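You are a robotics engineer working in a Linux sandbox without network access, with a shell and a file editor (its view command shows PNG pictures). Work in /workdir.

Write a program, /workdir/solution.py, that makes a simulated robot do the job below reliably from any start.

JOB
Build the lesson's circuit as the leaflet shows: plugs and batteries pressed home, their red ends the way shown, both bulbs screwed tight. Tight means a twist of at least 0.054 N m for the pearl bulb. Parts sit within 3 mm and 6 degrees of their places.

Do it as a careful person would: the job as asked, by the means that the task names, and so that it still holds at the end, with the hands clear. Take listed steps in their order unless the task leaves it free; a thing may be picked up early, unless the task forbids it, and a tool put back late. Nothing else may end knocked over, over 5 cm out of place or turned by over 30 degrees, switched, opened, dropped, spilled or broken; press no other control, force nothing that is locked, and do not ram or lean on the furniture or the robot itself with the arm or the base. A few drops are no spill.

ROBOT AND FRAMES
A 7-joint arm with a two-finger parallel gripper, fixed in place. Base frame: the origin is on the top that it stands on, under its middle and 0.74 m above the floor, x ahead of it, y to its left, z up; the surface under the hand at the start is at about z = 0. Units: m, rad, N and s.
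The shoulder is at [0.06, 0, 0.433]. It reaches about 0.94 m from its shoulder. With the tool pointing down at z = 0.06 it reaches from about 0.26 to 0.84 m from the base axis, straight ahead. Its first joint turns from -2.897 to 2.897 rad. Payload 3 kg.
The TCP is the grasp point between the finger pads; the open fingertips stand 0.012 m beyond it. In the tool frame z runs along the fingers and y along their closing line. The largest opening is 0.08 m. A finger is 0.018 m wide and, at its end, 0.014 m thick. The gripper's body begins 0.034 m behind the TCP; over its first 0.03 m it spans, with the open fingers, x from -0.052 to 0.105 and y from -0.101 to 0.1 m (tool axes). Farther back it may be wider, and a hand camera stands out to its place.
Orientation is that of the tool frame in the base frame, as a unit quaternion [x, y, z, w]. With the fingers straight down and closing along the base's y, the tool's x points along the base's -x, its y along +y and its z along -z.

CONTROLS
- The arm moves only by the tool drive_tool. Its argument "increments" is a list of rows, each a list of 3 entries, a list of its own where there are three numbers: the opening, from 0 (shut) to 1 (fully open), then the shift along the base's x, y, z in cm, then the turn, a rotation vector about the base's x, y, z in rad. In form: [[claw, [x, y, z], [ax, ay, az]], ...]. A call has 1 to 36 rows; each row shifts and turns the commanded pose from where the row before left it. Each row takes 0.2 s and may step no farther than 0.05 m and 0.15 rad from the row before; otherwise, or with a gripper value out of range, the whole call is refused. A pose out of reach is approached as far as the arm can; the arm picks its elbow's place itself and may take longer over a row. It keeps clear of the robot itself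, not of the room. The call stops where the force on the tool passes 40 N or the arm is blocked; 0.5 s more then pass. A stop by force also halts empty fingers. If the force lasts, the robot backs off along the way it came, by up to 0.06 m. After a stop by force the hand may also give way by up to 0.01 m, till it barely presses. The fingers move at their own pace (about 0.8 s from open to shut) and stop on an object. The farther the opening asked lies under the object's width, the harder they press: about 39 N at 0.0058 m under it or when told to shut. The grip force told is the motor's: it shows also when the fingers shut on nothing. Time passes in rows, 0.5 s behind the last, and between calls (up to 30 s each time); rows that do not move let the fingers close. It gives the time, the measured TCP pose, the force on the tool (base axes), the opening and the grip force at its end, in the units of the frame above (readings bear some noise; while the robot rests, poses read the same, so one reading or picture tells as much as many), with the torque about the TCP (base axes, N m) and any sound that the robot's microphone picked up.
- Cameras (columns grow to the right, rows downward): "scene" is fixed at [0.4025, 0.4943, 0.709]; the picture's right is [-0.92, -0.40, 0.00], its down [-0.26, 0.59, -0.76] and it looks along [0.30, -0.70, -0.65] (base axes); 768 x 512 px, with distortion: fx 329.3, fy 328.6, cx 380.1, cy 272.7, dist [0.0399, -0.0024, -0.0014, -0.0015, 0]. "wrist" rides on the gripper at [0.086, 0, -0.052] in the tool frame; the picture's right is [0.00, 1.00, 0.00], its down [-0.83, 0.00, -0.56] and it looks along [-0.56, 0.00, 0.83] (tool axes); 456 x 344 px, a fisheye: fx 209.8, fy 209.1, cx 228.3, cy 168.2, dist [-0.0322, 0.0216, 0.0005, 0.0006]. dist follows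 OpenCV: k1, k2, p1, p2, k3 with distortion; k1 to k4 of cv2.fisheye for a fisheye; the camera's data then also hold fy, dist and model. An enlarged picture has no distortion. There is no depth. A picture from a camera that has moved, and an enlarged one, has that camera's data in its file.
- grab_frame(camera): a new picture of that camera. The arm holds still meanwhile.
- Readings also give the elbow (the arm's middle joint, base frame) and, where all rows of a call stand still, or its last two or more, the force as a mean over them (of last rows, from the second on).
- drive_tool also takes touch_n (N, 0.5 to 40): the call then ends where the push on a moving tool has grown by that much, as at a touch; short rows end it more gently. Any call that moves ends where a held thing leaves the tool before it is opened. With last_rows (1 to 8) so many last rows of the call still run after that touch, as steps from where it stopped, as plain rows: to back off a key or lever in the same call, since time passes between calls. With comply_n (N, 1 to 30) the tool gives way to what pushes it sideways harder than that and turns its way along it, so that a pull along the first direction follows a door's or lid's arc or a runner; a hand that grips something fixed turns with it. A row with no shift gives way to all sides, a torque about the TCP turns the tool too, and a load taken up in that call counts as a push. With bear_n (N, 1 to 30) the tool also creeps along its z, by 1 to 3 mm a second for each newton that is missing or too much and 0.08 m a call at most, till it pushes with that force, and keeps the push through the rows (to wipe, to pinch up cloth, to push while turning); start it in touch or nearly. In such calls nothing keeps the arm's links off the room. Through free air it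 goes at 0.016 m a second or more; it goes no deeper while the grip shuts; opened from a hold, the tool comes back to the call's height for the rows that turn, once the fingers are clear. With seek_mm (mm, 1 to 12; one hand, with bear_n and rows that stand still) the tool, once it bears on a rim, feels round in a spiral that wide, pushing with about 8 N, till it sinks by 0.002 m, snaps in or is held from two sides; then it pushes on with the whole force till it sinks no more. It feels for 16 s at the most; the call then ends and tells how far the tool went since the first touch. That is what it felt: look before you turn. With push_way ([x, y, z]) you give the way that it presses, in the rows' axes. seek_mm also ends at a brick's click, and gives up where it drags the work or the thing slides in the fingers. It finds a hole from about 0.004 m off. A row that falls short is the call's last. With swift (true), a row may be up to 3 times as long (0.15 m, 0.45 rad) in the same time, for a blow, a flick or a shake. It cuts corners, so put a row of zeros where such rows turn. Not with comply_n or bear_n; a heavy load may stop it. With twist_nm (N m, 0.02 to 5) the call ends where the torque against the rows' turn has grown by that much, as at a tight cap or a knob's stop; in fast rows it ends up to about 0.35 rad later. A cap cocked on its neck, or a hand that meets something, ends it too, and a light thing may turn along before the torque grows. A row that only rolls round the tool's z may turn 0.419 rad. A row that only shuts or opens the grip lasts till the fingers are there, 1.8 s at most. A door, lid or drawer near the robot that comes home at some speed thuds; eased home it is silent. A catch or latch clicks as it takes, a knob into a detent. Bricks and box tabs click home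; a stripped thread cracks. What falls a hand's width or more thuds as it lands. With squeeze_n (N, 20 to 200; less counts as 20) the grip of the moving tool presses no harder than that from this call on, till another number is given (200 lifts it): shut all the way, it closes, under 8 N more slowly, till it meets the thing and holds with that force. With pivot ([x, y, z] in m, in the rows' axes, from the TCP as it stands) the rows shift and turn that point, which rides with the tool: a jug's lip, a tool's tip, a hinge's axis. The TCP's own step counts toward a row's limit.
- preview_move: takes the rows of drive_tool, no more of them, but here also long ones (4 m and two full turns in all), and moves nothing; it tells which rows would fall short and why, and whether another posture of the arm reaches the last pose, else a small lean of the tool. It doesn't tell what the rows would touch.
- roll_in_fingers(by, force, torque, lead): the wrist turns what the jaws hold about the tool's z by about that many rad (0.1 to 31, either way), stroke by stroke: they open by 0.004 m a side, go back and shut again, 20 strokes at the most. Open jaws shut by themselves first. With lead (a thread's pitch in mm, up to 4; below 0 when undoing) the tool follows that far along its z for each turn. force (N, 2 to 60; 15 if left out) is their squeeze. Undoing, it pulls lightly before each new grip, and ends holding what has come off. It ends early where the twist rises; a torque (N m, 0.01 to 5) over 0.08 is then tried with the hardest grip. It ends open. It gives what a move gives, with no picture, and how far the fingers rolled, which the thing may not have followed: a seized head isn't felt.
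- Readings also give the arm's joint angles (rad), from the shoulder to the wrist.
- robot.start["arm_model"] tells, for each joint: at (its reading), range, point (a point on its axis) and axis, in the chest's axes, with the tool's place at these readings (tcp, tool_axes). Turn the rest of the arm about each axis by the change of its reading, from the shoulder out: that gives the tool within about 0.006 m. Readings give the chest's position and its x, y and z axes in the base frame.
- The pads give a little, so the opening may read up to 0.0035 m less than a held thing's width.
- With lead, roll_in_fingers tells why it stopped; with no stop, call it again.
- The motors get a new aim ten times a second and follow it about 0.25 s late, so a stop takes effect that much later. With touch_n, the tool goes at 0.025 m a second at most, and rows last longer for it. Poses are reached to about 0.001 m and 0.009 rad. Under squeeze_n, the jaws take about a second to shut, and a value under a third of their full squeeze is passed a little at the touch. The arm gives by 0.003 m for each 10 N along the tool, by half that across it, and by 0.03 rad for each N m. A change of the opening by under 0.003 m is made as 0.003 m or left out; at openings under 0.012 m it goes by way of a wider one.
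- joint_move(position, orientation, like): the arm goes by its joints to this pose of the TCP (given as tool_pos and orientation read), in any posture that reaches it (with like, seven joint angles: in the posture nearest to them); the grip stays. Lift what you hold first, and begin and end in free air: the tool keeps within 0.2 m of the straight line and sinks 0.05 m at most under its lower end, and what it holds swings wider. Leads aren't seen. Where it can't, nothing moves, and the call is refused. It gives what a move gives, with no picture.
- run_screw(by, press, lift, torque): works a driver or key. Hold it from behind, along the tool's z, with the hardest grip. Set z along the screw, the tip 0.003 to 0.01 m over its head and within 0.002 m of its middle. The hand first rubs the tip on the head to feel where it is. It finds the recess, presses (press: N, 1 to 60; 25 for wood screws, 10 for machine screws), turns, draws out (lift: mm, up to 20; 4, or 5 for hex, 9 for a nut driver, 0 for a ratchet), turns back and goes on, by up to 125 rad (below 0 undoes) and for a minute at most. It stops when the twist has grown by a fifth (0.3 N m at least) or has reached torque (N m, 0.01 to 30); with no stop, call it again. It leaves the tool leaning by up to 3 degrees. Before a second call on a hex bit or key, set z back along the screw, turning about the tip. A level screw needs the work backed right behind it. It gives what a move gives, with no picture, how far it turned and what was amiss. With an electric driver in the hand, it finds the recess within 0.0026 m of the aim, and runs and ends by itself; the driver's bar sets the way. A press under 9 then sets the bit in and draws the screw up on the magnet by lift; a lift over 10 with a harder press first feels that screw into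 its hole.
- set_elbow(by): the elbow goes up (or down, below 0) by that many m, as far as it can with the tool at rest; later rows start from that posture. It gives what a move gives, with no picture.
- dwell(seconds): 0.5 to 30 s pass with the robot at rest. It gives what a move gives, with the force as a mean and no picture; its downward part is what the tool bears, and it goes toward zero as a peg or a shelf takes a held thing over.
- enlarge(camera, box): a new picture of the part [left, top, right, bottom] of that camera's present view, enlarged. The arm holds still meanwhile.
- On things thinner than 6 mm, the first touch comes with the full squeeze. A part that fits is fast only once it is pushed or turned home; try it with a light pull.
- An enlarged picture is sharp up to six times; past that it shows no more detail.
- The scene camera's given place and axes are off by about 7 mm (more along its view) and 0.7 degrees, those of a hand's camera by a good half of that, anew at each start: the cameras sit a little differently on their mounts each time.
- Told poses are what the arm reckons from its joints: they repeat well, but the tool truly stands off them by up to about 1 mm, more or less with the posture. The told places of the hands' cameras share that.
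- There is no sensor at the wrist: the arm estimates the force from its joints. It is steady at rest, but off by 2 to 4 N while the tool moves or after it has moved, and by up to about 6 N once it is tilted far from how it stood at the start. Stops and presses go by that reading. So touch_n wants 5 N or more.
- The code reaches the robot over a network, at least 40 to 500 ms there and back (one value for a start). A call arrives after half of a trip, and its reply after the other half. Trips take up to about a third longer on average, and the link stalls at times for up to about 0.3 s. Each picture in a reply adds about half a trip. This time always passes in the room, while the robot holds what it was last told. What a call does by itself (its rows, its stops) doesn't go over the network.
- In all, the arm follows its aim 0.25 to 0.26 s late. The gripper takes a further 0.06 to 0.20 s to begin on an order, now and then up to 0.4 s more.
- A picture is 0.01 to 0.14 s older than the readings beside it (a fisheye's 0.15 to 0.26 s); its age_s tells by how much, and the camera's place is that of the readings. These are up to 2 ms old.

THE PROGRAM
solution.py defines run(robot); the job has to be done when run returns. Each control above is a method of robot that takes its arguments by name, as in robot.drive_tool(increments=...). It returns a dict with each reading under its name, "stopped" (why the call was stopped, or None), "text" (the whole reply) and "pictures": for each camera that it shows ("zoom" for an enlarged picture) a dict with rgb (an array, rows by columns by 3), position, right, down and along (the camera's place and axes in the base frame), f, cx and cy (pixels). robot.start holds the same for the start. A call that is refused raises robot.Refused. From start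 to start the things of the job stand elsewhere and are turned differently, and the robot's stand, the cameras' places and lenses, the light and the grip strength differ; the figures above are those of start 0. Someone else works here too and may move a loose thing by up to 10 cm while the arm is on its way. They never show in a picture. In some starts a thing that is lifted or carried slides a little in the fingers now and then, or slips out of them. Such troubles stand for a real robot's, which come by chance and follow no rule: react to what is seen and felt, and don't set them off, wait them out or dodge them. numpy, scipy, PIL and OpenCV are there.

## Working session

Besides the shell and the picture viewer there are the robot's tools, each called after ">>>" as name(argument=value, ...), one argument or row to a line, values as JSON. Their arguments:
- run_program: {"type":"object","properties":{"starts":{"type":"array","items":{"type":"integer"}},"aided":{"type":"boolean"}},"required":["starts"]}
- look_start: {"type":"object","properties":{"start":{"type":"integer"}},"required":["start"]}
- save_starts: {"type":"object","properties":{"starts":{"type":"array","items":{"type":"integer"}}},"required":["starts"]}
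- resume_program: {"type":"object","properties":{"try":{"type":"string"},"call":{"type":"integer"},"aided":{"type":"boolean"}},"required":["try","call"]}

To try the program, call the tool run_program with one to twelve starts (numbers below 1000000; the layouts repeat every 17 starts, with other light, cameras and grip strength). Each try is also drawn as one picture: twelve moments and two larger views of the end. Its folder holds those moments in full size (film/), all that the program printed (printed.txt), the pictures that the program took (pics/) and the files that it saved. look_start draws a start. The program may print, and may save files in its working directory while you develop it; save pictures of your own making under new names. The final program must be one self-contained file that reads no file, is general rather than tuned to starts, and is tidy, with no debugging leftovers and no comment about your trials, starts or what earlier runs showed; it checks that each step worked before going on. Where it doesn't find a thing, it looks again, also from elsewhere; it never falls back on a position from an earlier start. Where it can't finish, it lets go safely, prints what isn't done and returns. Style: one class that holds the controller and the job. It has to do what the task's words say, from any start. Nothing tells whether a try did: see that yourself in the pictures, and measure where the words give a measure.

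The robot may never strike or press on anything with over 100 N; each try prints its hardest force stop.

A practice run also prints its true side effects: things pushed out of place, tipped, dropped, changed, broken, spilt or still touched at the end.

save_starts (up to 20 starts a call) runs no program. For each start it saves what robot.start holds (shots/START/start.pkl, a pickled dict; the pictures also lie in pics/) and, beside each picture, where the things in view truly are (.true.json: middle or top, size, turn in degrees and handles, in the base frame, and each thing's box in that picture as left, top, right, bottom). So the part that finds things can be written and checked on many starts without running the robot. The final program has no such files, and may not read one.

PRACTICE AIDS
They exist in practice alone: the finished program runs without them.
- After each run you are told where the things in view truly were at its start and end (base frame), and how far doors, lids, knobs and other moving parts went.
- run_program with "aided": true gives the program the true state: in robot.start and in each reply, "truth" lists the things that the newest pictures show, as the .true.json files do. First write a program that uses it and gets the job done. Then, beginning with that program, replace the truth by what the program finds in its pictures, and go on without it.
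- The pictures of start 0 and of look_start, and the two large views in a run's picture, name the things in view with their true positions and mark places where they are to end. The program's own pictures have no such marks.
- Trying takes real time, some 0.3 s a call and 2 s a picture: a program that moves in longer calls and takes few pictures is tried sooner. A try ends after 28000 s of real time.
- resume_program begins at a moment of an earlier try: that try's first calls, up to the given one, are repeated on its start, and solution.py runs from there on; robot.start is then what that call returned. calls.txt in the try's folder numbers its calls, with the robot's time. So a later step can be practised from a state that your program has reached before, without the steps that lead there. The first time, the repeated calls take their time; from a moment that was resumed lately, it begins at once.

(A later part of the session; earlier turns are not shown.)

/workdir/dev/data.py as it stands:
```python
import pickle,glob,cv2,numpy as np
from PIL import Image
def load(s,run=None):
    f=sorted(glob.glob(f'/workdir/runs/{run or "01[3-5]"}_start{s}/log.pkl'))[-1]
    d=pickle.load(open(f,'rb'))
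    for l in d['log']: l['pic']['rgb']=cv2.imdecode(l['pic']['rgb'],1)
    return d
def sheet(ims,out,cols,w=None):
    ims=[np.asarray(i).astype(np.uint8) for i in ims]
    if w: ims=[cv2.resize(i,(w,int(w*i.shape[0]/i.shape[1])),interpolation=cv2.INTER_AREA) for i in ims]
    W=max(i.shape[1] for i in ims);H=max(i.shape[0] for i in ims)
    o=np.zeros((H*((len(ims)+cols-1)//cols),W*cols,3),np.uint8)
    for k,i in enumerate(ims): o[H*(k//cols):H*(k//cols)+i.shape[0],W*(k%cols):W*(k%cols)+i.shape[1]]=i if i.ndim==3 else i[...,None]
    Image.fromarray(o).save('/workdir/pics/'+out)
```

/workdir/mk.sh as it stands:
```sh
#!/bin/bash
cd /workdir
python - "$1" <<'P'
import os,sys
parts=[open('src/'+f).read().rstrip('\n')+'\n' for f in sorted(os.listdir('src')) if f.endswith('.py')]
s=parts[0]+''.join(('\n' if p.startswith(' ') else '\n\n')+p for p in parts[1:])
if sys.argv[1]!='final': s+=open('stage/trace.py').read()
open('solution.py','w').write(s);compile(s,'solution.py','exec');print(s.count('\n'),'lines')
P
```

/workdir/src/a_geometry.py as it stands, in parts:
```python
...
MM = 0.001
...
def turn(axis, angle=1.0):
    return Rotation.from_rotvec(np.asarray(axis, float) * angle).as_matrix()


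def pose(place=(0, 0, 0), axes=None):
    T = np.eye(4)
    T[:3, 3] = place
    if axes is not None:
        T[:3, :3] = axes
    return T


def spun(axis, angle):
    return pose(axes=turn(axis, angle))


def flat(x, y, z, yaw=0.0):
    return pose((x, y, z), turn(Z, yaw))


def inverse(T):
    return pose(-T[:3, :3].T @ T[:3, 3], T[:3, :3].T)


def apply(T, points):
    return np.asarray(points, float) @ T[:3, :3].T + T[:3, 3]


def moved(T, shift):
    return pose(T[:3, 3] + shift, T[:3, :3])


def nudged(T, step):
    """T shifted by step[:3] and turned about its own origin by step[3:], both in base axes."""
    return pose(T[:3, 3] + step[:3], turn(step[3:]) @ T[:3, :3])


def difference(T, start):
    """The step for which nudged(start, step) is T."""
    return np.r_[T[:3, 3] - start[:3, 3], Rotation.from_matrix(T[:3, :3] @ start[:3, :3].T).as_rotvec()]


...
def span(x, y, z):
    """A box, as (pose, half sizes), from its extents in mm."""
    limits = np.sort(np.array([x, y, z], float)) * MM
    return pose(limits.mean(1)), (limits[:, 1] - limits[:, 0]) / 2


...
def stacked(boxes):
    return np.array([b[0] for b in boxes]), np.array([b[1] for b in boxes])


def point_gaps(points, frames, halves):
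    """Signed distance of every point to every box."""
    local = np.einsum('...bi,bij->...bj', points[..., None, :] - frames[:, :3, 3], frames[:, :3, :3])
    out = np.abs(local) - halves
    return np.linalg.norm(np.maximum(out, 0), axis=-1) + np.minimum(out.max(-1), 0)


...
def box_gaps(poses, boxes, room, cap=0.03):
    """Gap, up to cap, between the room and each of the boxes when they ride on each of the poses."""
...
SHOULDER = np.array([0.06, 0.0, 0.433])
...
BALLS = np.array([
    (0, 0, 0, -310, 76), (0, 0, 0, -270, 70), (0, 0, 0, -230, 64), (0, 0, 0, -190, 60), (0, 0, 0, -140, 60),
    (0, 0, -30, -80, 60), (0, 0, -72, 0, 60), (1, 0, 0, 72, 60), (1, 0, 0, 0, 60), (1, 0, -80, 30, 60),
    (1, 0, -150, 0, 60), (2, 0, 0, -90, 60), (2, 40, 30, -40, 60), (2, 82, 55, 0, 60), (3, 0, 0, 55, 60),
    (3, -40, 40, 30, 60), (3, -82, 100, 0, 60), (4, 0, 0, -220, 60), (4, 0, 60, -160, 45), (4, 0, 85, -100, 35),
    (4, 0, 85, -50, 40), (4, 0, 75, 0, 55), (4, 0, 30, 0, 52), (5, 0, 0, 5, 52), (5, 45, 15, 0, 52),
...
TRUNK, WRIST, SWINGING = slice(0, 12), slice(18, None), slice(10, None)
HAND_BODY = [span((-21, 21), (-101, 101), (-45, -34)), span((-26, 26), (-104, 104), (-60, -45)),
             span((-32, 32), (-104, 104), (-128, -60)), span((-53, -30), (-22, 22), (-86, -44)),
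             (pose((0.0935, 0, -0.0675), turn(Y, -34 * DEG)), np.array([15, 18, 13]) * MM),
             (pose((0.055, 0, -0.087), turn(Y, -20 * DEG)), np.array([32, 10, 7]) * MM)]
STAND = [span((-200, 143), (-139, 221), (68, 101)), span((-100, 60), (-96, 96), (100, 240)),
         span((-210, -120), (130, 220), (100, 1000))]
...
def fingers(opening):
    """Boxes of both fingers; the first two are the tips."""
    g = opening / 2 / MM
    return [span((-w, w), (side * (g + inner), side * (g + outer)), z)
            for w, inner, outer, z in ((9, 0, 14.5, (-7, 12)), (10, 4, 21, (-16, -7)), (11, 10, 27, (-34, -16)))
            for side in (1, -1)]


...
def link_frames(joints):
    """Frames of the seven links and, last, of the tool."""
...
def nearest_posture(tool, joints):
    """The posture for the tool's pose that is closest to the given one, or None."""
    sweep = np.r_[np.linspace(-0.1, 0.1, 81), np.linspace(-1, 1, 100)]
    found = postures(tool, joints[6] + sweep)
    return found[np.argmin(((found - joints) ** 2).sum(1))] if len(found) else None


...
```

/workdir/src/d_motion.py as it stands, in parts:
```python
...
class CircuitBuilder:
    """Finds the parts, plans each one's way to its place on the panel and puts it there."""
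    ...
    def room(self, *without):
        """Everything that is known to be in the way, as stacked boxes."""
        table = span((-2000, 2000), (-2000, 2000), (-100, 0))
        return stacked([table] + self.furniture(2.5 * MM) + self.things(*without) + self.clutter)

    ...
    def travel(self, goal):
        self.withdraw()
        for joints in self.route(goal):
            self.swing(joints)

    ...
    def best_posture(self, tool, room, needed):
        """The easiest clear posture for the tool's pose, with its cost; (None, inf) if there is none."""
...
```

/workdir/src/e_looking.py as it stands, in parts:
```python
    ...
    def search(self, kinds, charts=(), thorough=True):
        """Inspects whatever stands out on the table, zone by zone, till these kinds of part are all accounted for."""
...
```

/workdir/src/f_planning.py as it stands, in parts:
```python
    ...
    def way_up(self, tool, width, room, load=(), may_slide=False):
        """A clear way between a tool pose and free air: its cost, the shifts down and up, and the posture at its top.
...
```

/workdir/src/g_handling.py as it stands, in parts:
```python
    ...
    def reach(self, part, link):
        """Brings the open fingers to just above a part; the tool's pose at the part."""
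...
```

```bash
cd /workdir/dev && cat lib.py | head -40; cat plansim.py | head -70; python - <<'E'
import pickle,numpy as np
np.set_printoptions(precision=4,suppress=True,linewidth=200)
for s in range(12):
    L=pickle.load(open(f'/workdir/runs/017_start{s}/log.pkl','rb'))
    P=L[-1]['boards'][0]
    print(s,P[:2,3],np.degrees(np.arctan2(P[1,0],P[0,0])).round(1),[(P@[x,-.087,0,1])[:2].round(3).tolist() for x in (-.088,0,.088)], L[-1]['leaflet'][:2,3])
E
```

```text
from data import *
import time
exec(''.join(open('/workdir/src/'+f).read()+'\n' for f in ('a_geometry.py','b_models.py','c_vision.py')))
np.set_printoptions(precision=2,suppress=True,linewidth=170)
def V(l,gain=1/255,fix=np.eye(4)): return as_view(l['pic'],gain,fix,placed(l['tool'],HAND_BODY+fingers(l['gap'])))
def tags(d,t): return [l for l in d['log'] if l['tag']==t]
def draw(view,model,T,blinds=(),k=2,im=None):
    if im is None: im=cv2.resize(np.clip(view.image*255,0,255).astype(np.uint8),None,fx=k,fy=k,interpolation=cv2.INTER_CUBIC)
    p,n,_=outline(model,T,view.eye[:3,3],view.blinds+list(blinds))
    for a,b in zip((project(view,p)+.5)*k-.5,(project(view,p+n*.0007)+.5)*k-.5):
        if np.abs(a).max()<5000: cv2.line(im,tuple((a*16).astype(int)),tuple((b*16).astype(int)),(0,255,255),1,cv2.LINE_AA,4)
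    return im
CAL=pickle.load(open('/workdir/dev/cal.pkl','rb'))
def KIND(t): return [k for k in KINDS if k.name in t['name']][0]
def pairs(s):
    d=load(s);g,f=CAL[s][:2];L=tags(d,'part');out={}
    for l in L: out.setdefault(tuple(l['thing']['centre']),[]).append(l)
    return [(ls[0]['thing'],ls[0]['point'],[V(l,g,f) for l in ls]) for ls in out.values() if len(ls)==2]
import sys,pickle,time,os
from types import SimpleNamespace
src=''.join(open('/workdir/src/'+f).read()+'\n' for f in sorted(os.listdir('/workdir/src')) if f[0]<='f')
exec(src)
np.set_printoptions(precision=2,suppress=True,linewidth=170)
from multiprocessing import Pool
CAL=pickle.load(open('/workdir/dev/cal.pkl','rb'));PARTS=pickle.load(open('/workdir/dev/parts.pkl','rb'))
def make(s):
    start=pickle.load(open(f'/workdir/shots/{s}/start.pkl','rb'))
    b=CircuitBuilder(SimpleNamespace(start=start))
    g,f,P,B,L=CAL[s]
    b.boards=[SimpleNamespace(kind=k,pose=o.pose) for k,o in zip([PANEL]+RACKS,B)];b.panel=b.boards[0];b.leaflet=L
    for r in PARTS:
        if r[0]==s:
            k=[k for k in KINDS if k.name==r[1]][0]
            if all(np.linalg.norm(p.pose[:3,3]-r[4][:3,3])>.005 for p in b.parts): b.parts.append(SimpleNamespace(kind=k,pose=r[4],place=None,done=False,failures=[]))
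    return b
def tilt(l): 
    T=l.tool; return '%s%d'%('^' if T[2,0]>0 else 'v',np.degrees(np.arccos(min(1,-T[2,2]))))
def one(s):
    b=make(s);out=[];t0=time.process_time()
    for step in range(len(LESSON)):
        todo=[p for p in b.places if p.step==step]
        while todo:
            for place in todo:
                plans=[(b.plan(p,place),p) for p in b.parts if p.kind is place.kind and not p.place]
                good=[x for x in plans if x[0]]
                if good or not plans: break
            todo=[p for p in todo if p is not place]
            if not good:
                out.append(f'!!{place.kind.name} {len(plans)}');continue
            (cost,ch),p=min(good,key=lambda x:x[0][0])
            out.append(f"{place.kind.name[:4]} {cost:.1f} "+' '.join((f'w{l.width*1000:.0f}' if i%2==0 else l.spot.role[:2])+tilt(l) for i,l in enumerate(ch)) if cost>11.9 or (place.kind is BULB and cost>4) else '.')
            p.pose=b.panel.pose@place.pose;p.place=place
    return f'{s} t{time.process_time()-t0:.0f} '+' | '.join(out)
if __name__=='__main__':
    for r in Pool(2).imap(one,[int(a) for a in sys.argv[1:]] or range(17)): print(r,flush=True)
0 [ 0.3687 -0.0805] -136.2 [[0.372, 0.043], [0.309, -0.018], [0.245, -0.079]] [ 0.4918 -0.1749]
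1 [0.3339 0.1987] -93.4 [[0.252, 0.292], [0.247, 0.204], [0.242, 0.116]] [0.4772 0.1906]
2 [0.2925 0.2572] -90.9 [[0.207, 0.347], [0.205, 0.259], [0.204, 0.171]] [0.4305 0.2527]
3 [0.3032 0.1981] -96.1 [[0.226, 0.295], [0.217, 0.207], [0.207, 0.12]] [0.4808 0.2065]
4 [0.3194 0.0982] -91.4 [[0.235, 0.188], [0.232, 0.1], [0.23, 0.012]] [0.4746 0.1284]
5 [ 0.3043 -0.1805] -135.5 [[0.306, -0.057], [0.243, -0.118], [0.181, -0.18]] [ 0.4105 -0.2709]
6 [0.2749 0.2994] -87.5 [[0.184, 0.384], [0.188, 0.296], [0.192, 0.208]] [0.475  0.3137]
7 [0.3104 0.2054] -91.5 [[0.226, 0.296], [0.223, 0.208], [0.221, 0.12]] [0.4833 0.1992]
8 [0.4343 0.0059] -135.4 [[0.436, 0.13], [0.373, 0.068], [0.311, 0.006]] [ 0.495  -0.1674]
9 [0.2941 0.257 ] -87.6 [[0.203, 0.341], [0.207, 0.253], [0.211, 0.165]] [0.4317 0.2507]
10 [0.2648 0.1005] -96.5 [[0.188, 0.198], [0.178, 0.11], [0.168, 0.023]] [0.4261 0.1089]
11 [0.3283 0.1948] -89.9 [[0.241, 0.283], [0.241, 0.195], [0.242, 0.107]] [0.4747 0.2508]
```

View /workdir/runs/017_start10/film.png

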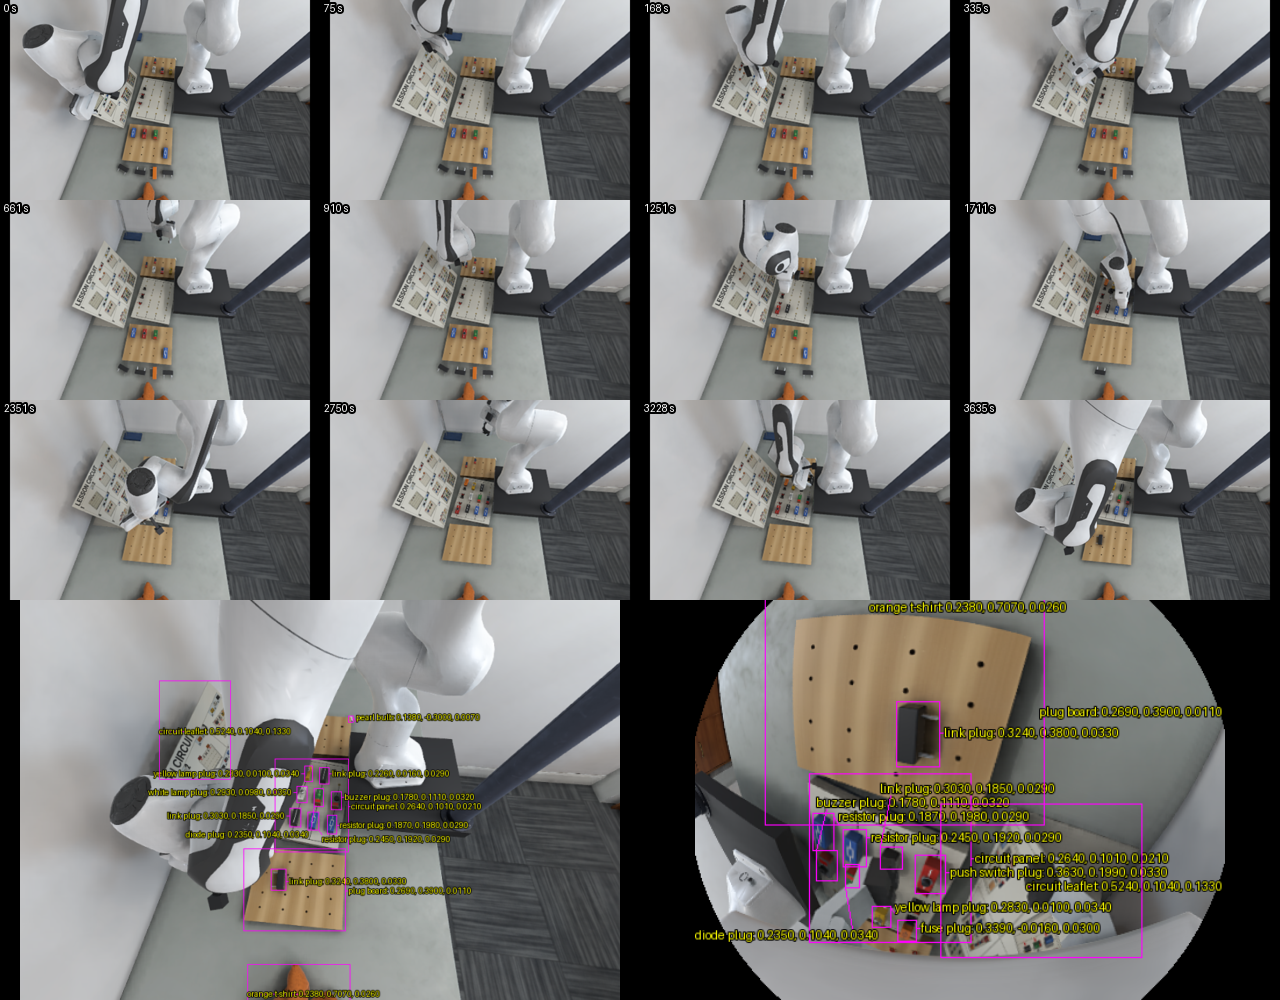

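```bash
cd /workdir && python - <<'E'
import pickle,numpy as np
L=pickle.load(open('/workdir/runs/017_start10/log.pkl','rb'))
l=L[-1]
head='PANEL_T=np.array(%r)\nLEAF_T=np.array(%r)\n'%(l['boards'][0].round(5).tolist(),l['leaflet'].round(5).tolist())
open('stage/known10.py','w').write(head)
E
cat > stage/exp_reach.py <<'E'
import pickle
np.set_printoptions(precision=2, suppress=True, linewidth=200)
def run(robot):
    b=CircuitBuilder(robot)
    b.panel=SimpleNamespace(kind=PANEL,pose=PANEL_T); b.boards=[b.panel]; b.leaflet=LEAF_T
    home=b.panel.pose@flat(.088,-.087,.043)
    out=[]
    for side in (0,np.pi):
      for tilt in (0,10,20,30,40,50):
        tool=home@spun(X,-tilt*DEG)
        if tool[0,2]>0: pass
        tool=home@spun(X,-tilt*DEG)@pose(axes=np.column_stack([np.cross(X,-Z),X,-Z]))@spun(Z,side)@pose((0,0,-.0095))
        way=b.way_up(tool,.054,b.room())
        print('side',side>0,'tilt',tilt,'z axis',tool[:3,2],'cost',way.cost)
        if not np.isfinite(way.cost): continue
        try:
            b.travel(way.joints)
        except Setback as e:
            print('  ',e,way.joints); continue
        rows=b.rows([moved(tool,s) for s in (*way.down,.02*Z,0*Z)],.02)
        r=robot.preview_move(increments=rows)
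        print('   q',b.joints,'top',b.tool[:3,3]*1000,len(rows),r['text'][:500], [k for k in r if k!='text'] if not out else '')
        out.append(1)
E
./mk.sh final; cat stage/known10.py stage/exp_reach.py >> solution.py
```

```text
1733 lines
```

>>> run_program(
  starts=[10],
)

```text
start 10: the program ran to its end; ended at 23 s after 13 calls; force stops 0; side effects: none; picture: runs/020_start10/film.png
truly, at the start (base frame, m): circuit panel middle [0.264, 0.101, 0.021], turned -96.0 degrees; push switch plug middle [0.3, 0.344, 0.029], turned -90.0 degrees; fuse plug middle [0.229, 0.534, 0.011], turned -85.0 degrees; link plug middle [0.153, 0.533, 0.011], turned 3.0 degrees; white lamp plug middle [0.3, -0.144, 0.03], turned -90.0 degrees; yellow lamp plug middle [0.173, -0.144, 0.03], turned -90.0 degrees; resistor plug middle [0.173, 0.436, 0.025], turned -90.0 degrees; diode plug middle [0.236, 0.344, 0.03], turned -90.0 degrees; link plug middle [0.294, 0.53, 0.011], turned 178.0 degrees; resistor plug middle [0.363, 0.344, 0.025], turned -90.0 degrees; buzzer plug middle [0.236, -0.144, 0.028], turned -90.0 degrees; link plug middle [0.387, 0.533, 0.011], turned -21.0 degrees; pearl bulb middle [0.138, -0.3, 0.007], turned 30.0 degrees; battery middle [0.3, -0.236, 0.029], turned -90.0 degrees; battery middle [0.363, -0.19, 0.029], turned -90.0 degrees; circuit leaflet middle [0.524, 0.104, 0.133], turned -91.0 degrees
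truly, at the end (base frame, m): circuit panel middle [0.264, 0.101, 0.021], turned -96.0 degrees; push switch plug middle [0.3, 0.344, 0.029], turned -90.0 degrees; fuse plug middle [0.229, 0.534, 0.011], turned -85.0 degrees; link plug middle [0.153, 0.533, 0.011], turned 3.0 degrees; yellow lamp plug middle [0.173, -0.144, 0.03], turned -90.0 degrees; resistor plug middle [0.173, 0.436, 0.025], turned -90.0 degrees; diode plug middle [0.236, 0.344, 0.03], turned -90.0 degrees; link plug middle [0.294, 0.53, 0.011], turned 178.0 degrees; resistor plug middle [0.363, 0.344, 0.025], turned -90.0 degrees; buzzer plug middle [0.236, -0.144, 0.028], turned -90.0 degrees; link plug middle [0.387, 0.533, 0.011], turned -21.0 degrees; pearl bulb middle [0.138, -0.3, 0.007], turned 30.0 degrees; lamp board middle [0.268, -0.19, 0.013], turned -90.0 degrees; circuit leaflet middle [0.524, 0.104, 0.133], turned -91.0 degrees; plug board middle [0.268, 0.39, 0.011], turned -90.0 degrees
side False tilt 0 z axis [ 0.  0. -1.] cost inf
side False tilt 10 z axis [-0.17  0.02 -0.98] cost inf
side False tilt 20 z axis [-0.34  0.04 -0.94] cost inf
side False tilt 30 z axis [-0.5   0.06 -0.87] cost inf
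side False tilt 40 z axis [-0.64  0.07 -0.77] cost 3.17310636992781
   q [-1.32  0.48  1.07  2.94 -0.62  0.82 -2.55] top [211.9  29.8 134.8] 8 every row is in reach ['stopped', 'every row is in reach', 'pictures']
side False tilt 50 z axis [-0.76  0.09 -0.64] cost 1.337411439757907
   q [-0.93  0.34  0.76  2.96 -0.28  0.84 -2.82] top [175.9  21.9 135. ] 7 every row is in reach 
side True tilt 0 z axis [ 0.  0. -1.] cost inf
side True tilt 10 z axis [-0.17  0.02 -0.98] cost inf
side True tilt 20 z axis [-0.34  0.04 -0.94] cost inf
side True tilt 30 z axis [-0.5   0.06 -0.87] cost inf
side True tilt 40 z axis [-0.64  0.07 -0.77] cost inf
side True tilt 50 z axis [-0.76  0.09 -0.64] cost 3.323727750351564
   q [ 0.33  0.23 -0.23  2.96  0.27  0.84 -0.09] top [175.5  21.6 135.1] 7 would fall short: row 3, 4, 5, 6, 7 (row 3: the arm would meet the robot's body; short by 0.013 m and 0.0 rad; no clear posture reaches the last pose from here; it does with the tool turned by [-0.105, 0.192, 0.14] rad about the base axes)
```

```bash
cd /workdir && cat > stage/exp_reach.py <<'E'
import pickle
np.set_printoptions(precision=2, suppress=True, linewidth=200)
def run(robot):
    b=CircuitBuilder(robot)
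    b.panel=SimpleNamespace(kind=PANEL,pose=PANEL_T); b.boards=[b.panel]; b.leaflet=LEAF_T
    out=[]
    rng=np.random.default_rng(1)
    for k in range(70):
        bearing=rng.uniform(-80,110)*DEG if k%2 else rng.uniform(-20,20)*DEG
        tilt=rng.uniform(0,60)*DEG; yaw=rng.choice([0,np.pi,np.pi/2,-np.pi/2],p=[.35,.35,.15,.15])+rng.normal(0,.25)
        R=turn(Z,bearing+rng.normal(0,.3))@turn(Y,tilt)@DOWNWARD@turn(Z,yaw)
        outward=turn(Z,bearing)@X
        base=np.array([.06,0,0])
        top=pose(base+.24*outward+.17*Z,R)
        q,c=b.best_posture(top,b.air(),.02)
        if q is None: continue
        try: b.travel(q)
        except Setback as e:
            out.append(dict(kind='refused',q=q,start=b.joints)); continue
        for z in (.02,.05,.09,.135):
            first=pose(base+.26*outward+z*Z,R)
            d=difference(first,b.tool)
            rows=[[1,(d[:3]*100).tolist(),d[3:].tolist()]]+[[1,(-.6*outward).tolist(),[0,0,0]]]*35
            r=robot.preview_move(increments=rows)
            out.append(dict(kind='preview',q=b.joints,first=first,step=-.006*outward,text=r['text']))
    pickle.dump(out,open('reach.pkl','wb'))
    print(len(out),sum(o['kind']=='refused' for o in out))
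    for o in out[:6]: print(o.get('text'))
E
./mk.sh final; cat stage/known10.py stage/exp_reach.py >> solution.py
```

```text
1733 lines
```

>>> run_program(
  starts=[10],
)

```text
start 10: the program ran to its end; ended at 585 s after 476 calls; force stops 0; side effects: none; picture: runs/021_start10/film.png
truly, at the start (base frame, m): circuit panel middle [0.264, 0.101, 0.021], turned -96.0 degrees; push switch plug middle [0.3, 0.344, 0.029], turned -90.0 degrees; fuse plug middle [0.229, 0.534, 0.011], turned -85.0 degrees; link plug middle [0.153, 0.533, 0.011], turned 3.0 degrees; white lamp plug middle [0.3, -0.144, 0.03], turned -90.0 degrees; yellow lamp plug middle [0.173, -0.144, 0.03], turned -90.0 degrees; resistor plug middle [0.173, 0.436, 0.025], turned -90.0 degrees; diode plug middle [0.236, 0.344, 0.03], turned -90.0 degrees; link plug middle [0.294, 0.53, 0.011], turned 178.0 degrees; resistor plug middle [0.363, 0.344, 0.025], turned -90.0 degrees; buzzer plug middle [0.236, -0.144, 0.028], turned -90.0 degrees; link plug middle [0.387, 0.533, 0.011], turned -21.0 degrees; pearl bulb middle [0.138, -0.3, 0.007], turned 30.0 degrees; battery middle [0.3, -0.236, 0.029], turned -90.0 degrees; battery middle [0.363, -0.19, 0.029], turned -90.0 degrees; circuit leaflet middle [0.524, 0.104, 0.133], turned -91.0 degrees
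truly, at the end (base frame, m): circuit panel middle [0.264, 0.101, 0.021], turned -96.0 degrees; push switch plug middle [0.3, 0.344, 0.029], turned -90.0 degrees; fuse plug middle [0.229, 0.534, 0.011], turned -85.0 degrees; link plug middle [0.153, 0.533, 0.011], turned 3.0 degrees; white lamp plug middle [0.3, -0.144, 0.03], turned -90.0 degrees; yellow lamp plug middle [0.173, -0.144, 0.03], turned -90.0 degrees; resistor plug middle [0.173, 0.436, 0.025], turned -90.0 degrees; diode plug middle [0.236, 0.344, 0.03], turned -90.0 degrees; link plug middle [0.294, 0.53, 0.011], turned 178.0 degrees; resistor plug middle [0.363, 0.344, 0.025], turned -90.0 degrees; buzzer plug middle [0.236, -0.144, 0.028], turned -90.0 degrees; link plug middle [0.387, 0.533, 0.011], turned -21.0 degrees; pearl bulb middle [0.138, -0.3, 0.007], turned 30.0 degrees; battery middle [0.3, -0.236, 0.029], turned -90.0 degrees; battery middle [0.363, -0.19, 0.029], turned -90.0 degrees; lamp board middle [0.268, -0.19, 0.013], turned -90.0 degrees
280 0
would fall short: row 28, 29, 30, 31, 32, 33, 34, 35, 36 (row 28: the arm would meet the robot's body; short by 0.006 m and 0.0 rad; no clear posture reaches the last pose from here)
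would fall short: row 25, 26, 27, 28, 29, 30, 31, 32, 33, 34, 35, 36 (row 25: the arm would meet the robot's body; short by 0.005 m and 0.0 rad; no clear posture reaches the last pose from here)
would fall short: row 25, 26, 27, 28, 29, 30, 31, 32, 33, 34, 35, 36 (row 25: the arm would meet the robot's body; short by 0.007 m and 0.0 rad; no clear posture reaches the last pose from here)
would fall short: row 24, 25, 26, 27, 28, 29, 30, 31, 32, 33, 34, 35, 36 (row 24: the arm would meet the robot's body; short by 0.006 m and 0.0 rad; no clear posture reaches the last pose from here)
would fall short: row 31, 32, 33, 34, 35, 36 (row 31: the arm would meet the robot's body; short by 0.008 m and 0.0 rad; no clear posture reaches the last pose from here)
would fall short: row 31, 32, 33, 34, 35, 36 (row 31: the arm would meet the robot's body; short by 0.008 m and 0.0 rad; no clear posture reaches the last pose from here)
```

```bash
cd /workdir/dev && cat > t32.py <<'E'
from lib import *
import re,collections
out=pickle.load(open('/workdir/runs/021_start10/reach.pkl','rb'))
why=collections.Counter();rows=[]
for o in out:
    m=re.search(r'\(row (\d+): ([^;]*); short by ([\d.]+) m and ([\d.]+) rad',o['text'])
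    if not m: why['none']+=1; continue
    k=int(m.group(1)); why[m.group(2)]+=1
    if k==1: why['row1']+=1; continue
    short=float(m.group(3))
    T=moved(o['first'],o['step']*(k-1-short/.006))
    q=o['q']
    start=link_frames(q)[7]; d=difference(o['first'],start)
    for P in [nudged(start,d*s) for s in np.linspace(.1,1,10)]+[moved(o['first'],o['step']*j) for j in range(1,k-1,2)]+[T]:
        q2=nearest_posture(P,q); q=q2 if q2 is not None else q
    frames=link_frames(q[None]); own=frames[:,BALLS[:,0]]
    mid=np.einsum('nkij,kj->nki',own[...,:3,:3],BALLS[:,1:4]*MM)+own[...,:3,3]; rad=BALLS[:,4]*MM
    apart=(np.linalg.norm(mid[:,WRIST,None]-mid[:,None,TRUNK],axis=-1)-rad[WRIST,None]-rad[TRUNK])[0]
    trunk=apply(inverse(T),mid[0,TRUNK]); hb=HAND_BODY+fingers(.08)
    hand=point_gaps(trunk,*stacked(hb))-rad[TRUNK,None]
    st=np.array([box_gaps([T],hb,stacked([s]),.1)[0] for s in STAND])
    ws=point_gaps(mid[0,WRIST],*stacked(STAND))-rad[WRIST,None]
    am=lambda A:'%5.0f %-7s'%(A.min()*1000,'%d,%d'%np.unravel_index(A.argmin(),A.shape))
    rows.append((min(apart.min(),hand.min(),st.min(),ws.min()),f"{m.group(2)[:22]:22s} p {T[:3,3]*1000} wrist {am(apart)} hand {am(hand)} stand {am(st)} wst {am(ws)} q4 {q[3]:.2f} {'' if q2 is not None else 'noIK'}",T,m.group(2),q))
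print(why)
rows.sort(key=lambda r:-r[0])
np.set_printoptions(precision=0)
for r in rows[:45]+rows[45::10]: print('%.0f'%(r[0]*1000),r[1])
pickle.dump(rows,open('reachrows.pkl','wb'))
E
python t32.py
```

```text
Counter({"the arm would meet the robot's body": 258, 'joint 4 at its end (1 is at the shoulder)': 14, 'joint 4, 7 at its end (1 is at the shoulder)': 7, 'row1': 7, 'joint 3, 4 at its end (1 is at the shoulder)': 1})
44 joint 4 at its end (1  p [242.42 -30.81 135.  ] wrist   112 7,6     hand    44 1,0     stand    53 0,6     wst   166 9,0     q4 2.78 
42 joint 4, 7 at its end  p [223.43 -13.61 135.  ] wrist    44 5,6     hand    55 0,6     stand    42 0,6     wst   168 9,0     q4 3.00 noIK
40 joint 4 at its end (1  p [238.18  76.73 135.  ] wrist    48 5,7     hand    40 2,1     stand    51 0,6     wst   144 5,1     q4 3.00 noIK
36 joint 4 at its end (1  p [251.1   38.82 135.  ] wrist    70 10,4    hand    36 2,1     stand    57 0,7     wst   130 10,1    q4 2.80 
36 joint 4 at its end (1  p [244.15  32.52 135.  ] wrist    44 5,7     hand    36 1,0     stand    51 0,6     wst   177 9,0     q4 2.99 noIK
35 the arm would meet the p [206.56  31.95 135.  ] wrist   122 0,9     hand    35 1,6     stand    61 0,6     wst   160 9,0     q4 2.90 
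32 the arm would meet the p [187.32  41.78 135.  ] wrist    37 2,7     hand    32 0,7     stand    36 0,7     wst   129 10,0    q4 2.89 
32 the arm would meet the p [230.64  92.29 135.  ] wrist    99 1,6     hand    32 1,0     stand    38 0,6     wst   146 9,1     q4 2.73 
31 the arm would meet the p [199.8    7.49 135.  ] wrist   119 10,3    hand    31 1,7     stand    61 0,7     wst   156 9,0     q4 2.79 
31 the arm would meet the p [215.53  27.82  90.  ] wrist    82 5,4     hand    31 1,4     stand    55 0,6     wst   132 9,0     q4 2.99 
31 the arm would meet the p [205.16  15.68 135.  ] wrist    60 9,4     hand    31 1,3     stand    40 0,7     wst   113 10,1    q4 2.90 
30 the arm would meet the p [207.97   3.02  90.  ] wrist    90 5,4     hand    30 1,4     stand    46 0,6     wst   130 9,0     q4 2.96 
30 joint 4 at its end (1  p [246.99  -1.51 135.  ] wrist    98 7,6     hand    30 2,4     stand    84 0,6     wst   168 9,0     q4 2.81 
30 the arm would meet the p [217.55  21.43  90.  ] wrist    68 3,4     hand    30 1,4     stand    45 0,6     wst   122 3,1     q4 2.99 
29 the arm would meet the p [205.6  -40.01 135.  ] wrist    56 5,6     hand    29 2,0     stand    54 0,7     wst   148 10,1    q4 2.99 
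29 the arm would meet the p [206.45  36.8   90.  ] wrist    88 5,4     hand    31 1,4     stand    29 0,6     wst   126 9,0     q4 2.97 
29 joint 4 at its end (1  p [197.28 -74.1  135.  ] wrist    54 5,6     hand    29 2,0     stand    47 0,7     wst   120 10,1    q4 3.00 
29 the arm would meet the p [252.99  -1.56  90.  ] wrist    69 5,5     hand    29 1,4     stand    58 0,4     wst   139 9,0     q4 2.93 
28 the arm would meet the p [233.21  55.87  90.  ] wrist    73 10,2    hand    28 1,0     stand    34 0,7     wst   112 10,0    q4 3.00 
28 the arm would meet the p [188.     1.06 135.  ] wrist   125 0,9     hand    28 0,6     stand    38 0,6     wst   143 9,0     q4 2.85 
28 the arm would meet the p [252.06  55.8   90.  ] wrist    82 10,2    hand    28 1,4     stand    39 0,4     wst   116 10,0    q4 2.79 
27 joint 4 at its end (1  p [ 159.48 -166.55  135.  ] wrist    98 7,6     hand    36 2,4     stand    27 1,4     wst   103 9,1     q4 2.79 
27 the arm would meet the p [217.5   28.17  50.  ] wrist    84 5,4     hand    27 0,4     stand    46 0,4     wst   114 9,0     q4 2.91 
27 the arm would meet the p [159.84  70.12 135.  ] wrist    55 2,7     hand    27 0,7     stand    31 0,7     wst   105 10,0    q4 2.95 
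27 the arm would meet the p [245.34  53.85 135.  ] wrist    80 10,3    hand    27 2,4     stand    72 1,4     wst   141 10,1    q4 2.90 
27 joint 4 at its end (1  p [233.98 -53.43 135.  ] wrist    54 5,7     hand    27 2,1     stand    47 0,7     wst   144 10,1    q4 2.97 noIK
27 the arm would meet the p [204.39  21.65 135.  ] wrist    36 10,3    hand    27 2,2     stand    27 0,7     wst    79 10,1    q4 2.95 
27 the arm would meet the p [200.48 -39.77 135.  ] wrist    59 9,4     hand    28 1,3     stand    27 0,6     wst   113 9,1     q4 2.90 
27 the arm would meet the p [231.96  -3.65  90.  ] wrist    81 5,4     hand    27 1,0     stand    35 0,6     wst   141 9,0     q4 2.99 
27 the arm would meet the p [197.44 -49.26 135.  ] wrist    68 5,6     hand    27 1,7     stand    47 0,7     wst   131 10,1    q4 3.00 
27 the arm would meet the p [220.52  21.83  50.  ] wrist    65 3,4     hand    27 0,4     stand    41 0,4     wst   111 3,1     q4 2.90 
27 the arm would meet the p [244.56 -12.69  90.  ] wrist    67 10,2    hand    27 0,0     stand    46 0,7     wst   114 10,0    q4 2.92 
27 the arm would meet the p [232.4   93.24  90.  ] wrist   109 9,2     hand    27 0,0     stand    31 0,10    wst   118 9,0     q4 2.69 
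26 the arm would meet the p [196.26 -43.39  90.  ] wrist    90 5,4     hand    28 1,4     stand    26 0,7     wst    99 10,0    q4 2.96 
26 the arm would meet the p [207.14  15.89  90.  ] wrist    58 9,2     hand    26 0,3     stand    32 0,0     wst    97 10,0    q4 2.83 
26 the arm would meet the p [188.34 -38.55 135.  ] wrist   132 0,9     hand    26 1,6     stand    45 0,6     wst   135 9,0     q4 2.84 
26 the arm would meet the p [225.6   53.41 135.  ] wrist    44 5,7     hand    26 2,0     stand    48 0,7     wst   126 10,1    q4 3.00 noIK
26 the arm would meet the p [258.73  46.06  90.  ] wrist   103 9,2     hand    26 1,4     stand    44 0,4     wst   130 9,0     q4 2.76 
25 the arm would meet the p [185.99 -22.62 135.  ] wrist    92 0,9     hand    25 0,6     stand    39 0,6     wst   144 9,0     q4 2.97 
25 the arm would meet the p [208.97   3.04  50.  ] wrist    92 5,4     hand    25 0,4     stand    45 0,4     wst   112 9,0     q4 2.89 
25 joint 4 at its end (1  p [235.59 -12.08 135.  ] wrist    49 5,6     hand    25 2,0     stand    49 0,7     wst   140 10,1    q4 2.98 noIK
25 the arm would meet the p [206.45  36.8   50.  ] wrist    89 5,4     hand    25 0,4     stand    28 0,0     wst   107 9,0     q4 2.90 
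24 the arm would meet the p [ 223.21 -103.01  135.  ] wrist    61 1,6     hand    24 1,1     stand    28 0,6     wst   113 3,1     q4 2.84 
24 the arm would meet the p [219.89 -36.49  90.  ] wrist    27 3,4     hand    24 1,4     stand    56 0,6     wst   107 3,1     q4 3.00 
23 the arm would meet the p [229.    72.77  90.  ] wrist    83 6,7     hand    23 0,1     stand    27 0,8     wst   108 5,1     q4 2.94 
23 the arm would meet the p [188.63  29.65  50.  ] wrist    93 10,0    hand    25 0,4     stand    23 0,7     wst    89 10,0    q4 2.85 
21 the arm would meet the p [162.99  -1.28 135.  ] wrist    95 0,9     hand    21 0,6     stand    22 0,7     wst   122 10,0    q4 2.95 
19 the arm would meet the p [220.27 -39.21  50.  ] wrist    53 5,4     hand    19 0,4     stand    31 0,4     wst   104 9,0     q4 2.99 
16 the arm would meet the p [152.65  88.32 135.  ] wrist    47 5,6     hand    16 3,4     stand    21 0,6     wst   108 9,1     q4 3.00 
15 the arm would meet the p [156.21 -85.93  90.  ] wrist   104 10,1    hand    15 0,7     stand    15 0,3     wst    71 9,0     q4 2.74 
12 the arm would meet the p [187.94 -32.47  20.  ] wrist    94 5,2     hand    15 0,4     stand    12 0,1     wst    61 10,0    q4 2.80 
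11 the arm would meet the p [197.44 -49.26  90.  ] wrist    82 10,2    hand    20 1,0     stand    11 0,7     wst   111 10,0    q4 2.94 
9 the arm would meet the p [167.49  27.7   90.  ] wrist    78 5,4     hand    22 0,6     stand     9 0,6     wst    99 10,0    q4 2.98 
6 the arm would meet the p [197.28 -74.1   50.  ] wrist    72 10,1    hand    16 0,0     stand     6 0,7     wst    75 10,0    q4 2.89 
6 the arm would meet the p [ 154.35 -157.97   50.  ] wrist    77 5,5     hand    14 0,4     stand     6 0,1     wst    50 9,0     q4 2.88 
5 joint 4 at its end (1  p [172.33  28.95 135.  ] wrist     5 2,7     hand    22 0,6     stand    31 0,7     wst   132 10,0    q4 3.00 
5 the arm would meet the p [174.97 -83.34  90.  ] wrist   121 10,1    hand    43 0,7     stand     5 0,6     wst    93 9,0     q4 2.70 
4 the arm would meet the p [ 177.09 -104.59   20.  ] wrist   122 10,0    hand    58 0,7     stand     4 0,9     wst    58 10,0    q4 2.54 
3 the arm would meet the p [181.   1.  50.] wrist   111 9,0     hand    34 0,6     stand     3 0,6     wst   103 9,0     q4 2.72 
2 the arm would meet the p [231.59 -11.8   20.  ] wrist    45 10,0    hand    14 0,1     stand     2 0,0     wst    53 10,0    q4 2.80 
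0 the arm would meet the p [ 241.81 -114.76   50.  ] wrist   110 9,1     hand    37 0,2     stand     0 0,0     wst    90 9,0     q4 2.65 
-1 the arm would meet the p [204.83  35.    90.  ] wrist    67 0,9     hand    41 0,7     stand    -1 0,0     wst    60 10,0    q4 2.88 
-2 the arm would meet the p [ 208.98 -121.11   20.  ] wrist   119 10,0    hand    63 0,0     stand    -2 0,0     wst    62 10,0    q4 2.71 
-3 the arm would meet the p [228.24 -51.67  20.  ] wrist    44 10,0    hand    14 0,2     stand    -3 0,1     wst    50 10,0    q4 2.81 
-4 the arm would meet the p [ 84.43 185.4   90.  ] wrist   164 0,10    hand    67 0,6     stand    -4 0,0     wst    54 9,0     q4 2.68 
-7 the arm would meet the p [ 164.77 -111.5    90.  ] wrist    70 9,2     hand    35 0,3     stand    -7 0,6     wst    77 3,1     q4 2.78 
-10 the arm would meet the p [ 189.72 -100.34   20.  ] wrist    94 5,2     hand    67 0,3     stand   -10 0,1     wst    51 9,0     q4 2.82 
-19 joint 4, 7 at its end  p [204.99 -17.13 135.  ] wrist   -19 2,7     hand    58 0,7     stand    50 0,6     wst   155 3,1     q4 3.00 
```

```bash
cd /workdir/dev && cat > t33.py <<'E'
from lib import *
from scipy.optimize import least_squares
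st=pickle.load(open('/workdir/shots/0/start.pkl','rb'))
print([j['range'] for j in st['arm_model']['joints']] if 'joints' in st['arm_model'] else st['arm_model'])
rows=[r for r in pickle.load(open('reachrows.pkl','rb')) if 'meet' in r[3]]
hb=stacked(HAND_BODY+fingers(.08))
Ts=np.array([r[2] for r in rows]); inv=np.linalg.inv(Ts)
def gaps(balls):
    c=np.c_[balls[:,:3],np.ones(len(balls))]
    loc=np.einsum('nij,kj->nki',inv,c)[...,:3]
    return point_gaps(loc,*hb)-balls[:,3,None]
B=np.c_[BALLS[:5,1:4]*MM+SHOULDER,BALLS[:5,4]*MM]
g=gaps(B); m=g.min((1,2)); box=g.min(1).argmin(1); ball=g.min(2).argmin(1)
for k in range(12):
    s=box==k
    if s.any(): print('box',k,s.sum(),np.percentile(m[s]*1000,[0,10,50,90,100]))
for k in range(5):
    s=ball==k
    if s.any(): print('ball',k,s.sum(),np.percentile(m[s]*1000,[0,10,50,90,100]))
bear=np.degrees(np.arctan2(Ts[:,1,3],Ts[:,0,3]-.06))
for a in range(-90,120,30):
    s=(bear>=a)&(bear<a+30)
    if s.any(): print('bearing',a,s.sum(),np.percentile(m[s]*1000,[0,10,50,90,100]))
for z in (.02,.05,.09,.135):
    s=np.abs(Ts[:,2,3]-z)<.001
    print('z',z,s.sum(),np.percentile(m[s]*1000,[0,10,50,90,100]))
E
python t33.py
```

```text
{'at': [0.07243, -0.25412, -0.33894, 2.57541, -0.11572, 0.80983, -0.17593], 'range': [[-2.86234, 2.86234], [-1.72788, 1.72788], [-2.86234, 2.86234], [0.10472, 3.03687], [-2.86234, 2.86234], [-0.57596, 3.12414], [-3.64774, 2.07694]], 'point': [[0.06, 0.0, 0.0], [0.06, 0.0, 0.0], [-0.0192, -0.0058, 0.3059], [0.0579, -0.0277, 0.3254], [0.3856, -0.0958, 0.1199], [0.3856, -0.0958, 0.1199], [0.4722, -0.1112, 0.0129]], 'axis': [[0.0, 0.0, 1.0], [-0.0724, 0.9974, 0.0], [-0.2506, -0.0182, 0.9679], [0.2528, 0.9639, 0.0836], [0.7128, -0.1271, -0.6897], [0.1756, 0.9845, 0.0], [-0.0001, 0.0, -1.0]], 'slides': [False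, False, False, False, False, False, False], 'tcp': [0.4722, -0.1112, -0.0871], 'tool_axes': [[-1.0, 0.0006, 0.0001], [0.0006, 1.0, 0.0], [-0.0001, 0.0, -1.0]]}
box 0 33 [ 4.67 13.81 23.75 60.13 65.73]
box 1 11 [ 6.9   8.81 16.85 24.06 62.57]
box 2 21 [ 4.07  5.77 18.14 35.72 41.7 ]
box 3 63 [ 10.47  15.04  33.11  74.16 139.15]
box 4 63 [  4.03  11.88  22.29  70.32 118.73]
box 6 25 [11.44 16.77 26.13 64.94 86.36]
box 7 35 [13.7  19.09 32.36 67.67 91.56]
ball 0 197 [  4.03  11.27  24.62  68.33 139.15]
ball 1 38 [ 15.29  21.88  28.13  47.23 118.73]
ball 2 8 [13.46 17.5  24.17 27.65 28.62]
ball 3 8 [ 9.42 11.   15.7  22.19 27.2 ]
bearing -90 7 [20.53 23.87 60.29 70.16 70.93]
bearing -60 41 [ 4.39 13.7  41.7  72.71 79.36]
bearing -30 84 [ 4.03 11.11 20.63 48.49 91.56]
bearing 0 94 [ 4.07 11.77 23.05 34.2  82.87]
bearing 30 20 [ 16.11  22.85  67.46  94.03 118.73]
bearing 60 5 [ 33.11  46.75  86.36 125.97 139.15]
z 0.02 66 [ 4.03  8.85 20.69 71.82 95.55]
z 0.05 68 [  4.07  10.85  23.28  66.61 139.15]
z 0.09 68 [ 13.58  18.7   27.81  66.17 118.73]
z 0.135 49 [ 9.42 13.93 25.37 34.81 91.56]
```

```bash
cd /workdir/dev && cat > t34.py <<'E'
from lib import *
from scipy.optimize import least_squares
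rows=[r for r in pickle.load(open('reachrows.pkl','rb')) if 'meet' in r[3]]
HB=HAND_BODY+fingers(.08)
hb=stacked(HB)
Ts=np.array([r[2] for r in rows]); inv=np.linalg.inv(Ts)
g=np.linspace(-1,1,5)
unitpts=np.array([p for p in itertools.product(g,g,g) if np.abs(p).max()==1])
pts=np.array([apply(T,unitpts*h) for T,h in HB])
W=np.einsum('nij,bpj->nbpi',Ts[:,:3,:3],pts)+Ts[:,None,None,:3,3]
def model(p):
    c=np.c_[np.full(5,.06),np.zeros(5),[p[4],.163,.203,.243,.293],np.ones(5)]
    loc=np.einsum('nij,kj->nki',inv,c)[...,:3]
    t=(point_gaps(loc,*hb)-np.r_[p[:4],p[3]][:,None]).min(1)
    plate=span((-200,p[5]*1000),(p[6]*1000,p[7]*1000),(p[8]*1000,p[9]*1000))
    s=point_gaps(W,*stacked([plate]))[...,0].min(2)
    return t,s
def res(p):
    t,s=model(p); return (np.minimum(t,s+p[10]*0).min(1)-p[10])*1000
p0=np.array([.076,.07,.064,.06,.123,.143,-.139,.221,.068,.101,.02])
for name,free in (('all',list(range(11))),):
    def f(x):
        p=p0.copy();p[free]=x;return np.r_[res(p),(x-p0[free])*20]
    r=least_squares(f,p0[free],loss='soft_l1',f_scale=2,x_scale=.001)
    p=p0.copy();p[free]=r.x;print(name,p*1000,np.percentile(res(p),[0,5,25,50,75,95,100]))
t,s=model(p0)
sel=(t.min(1)>.036)
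for n in np.nonzero(sel)[0][::3]:
    d=point_gaps(W[n],*stacked([STAND[0]]))[...,0]; b,k=np.unravel_index(d.argmin(),d.shape)
    print('trunk %.0f plate %.0f box %d'%(t[n].min()*1000,d.min()*1000,b),(W[n,b,k]*1000).round())
E
python t34.py
```

```text
all [  84.56  109.85   94.61   58.82  129.42  159.24 -143.23  228.36   52.6   117.11  -13.29] [-12.36  -7.7   -2.81   0.16   2.26   6.05  69.83]
trunk 92 plate 92 box 7 [225. -18. 143.]
trunk 53 plate 6 box 6 [149. -88.  91.]
trunk 54 plate 6 box 7 [ 149. -115.   69.]
trunk 79 plate 5 box 6 [ 148. -123.   89.]
trunk 49 plate 5 box 7 [148.  70.  67.]
trunk 58 plate 4 box 9 [ 147. -102.   74.]
trunk 38 plate 2 box 11 [145. 129.  68.]
trunk 70 plate 0 box 7 [ 143. -131.   84.]
trunk 79 plate -0 box 3 [ 143. -128.   72.]
trunk 38 plate -1 box 0 [142. -96.  98.]
trunk 119 plate 0 box 6 [140. 221.  83.]
trunk 63 plate 0 box 0 [ 141. -135.  101.]
trunk 63 plate 1 box 4 [138. 217.  67.]
trunk 91 plate -3 box 0 [140. 211.  95.]
trunk 42 plate -4 box 2 [ 139. -107.   87.]
trunk 67 plate 1 box 7 [ 70. 217.  67.]
trunk 94 plate -3 box 0 [137. 218.  88.]
trunk 60 plate -5 box 11 [ 138. -134.   82.]
trunk 65 plate -2 box 0 [ 134. -137.   94.]
trunk 64 plate -8 box 3 [ 122. -131.   81.]
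trunk 62 plate -1 box 0 [ 132. -138.   70.]
trunk 74 plate -9 box 3 [ 134. -127.   90.]
```

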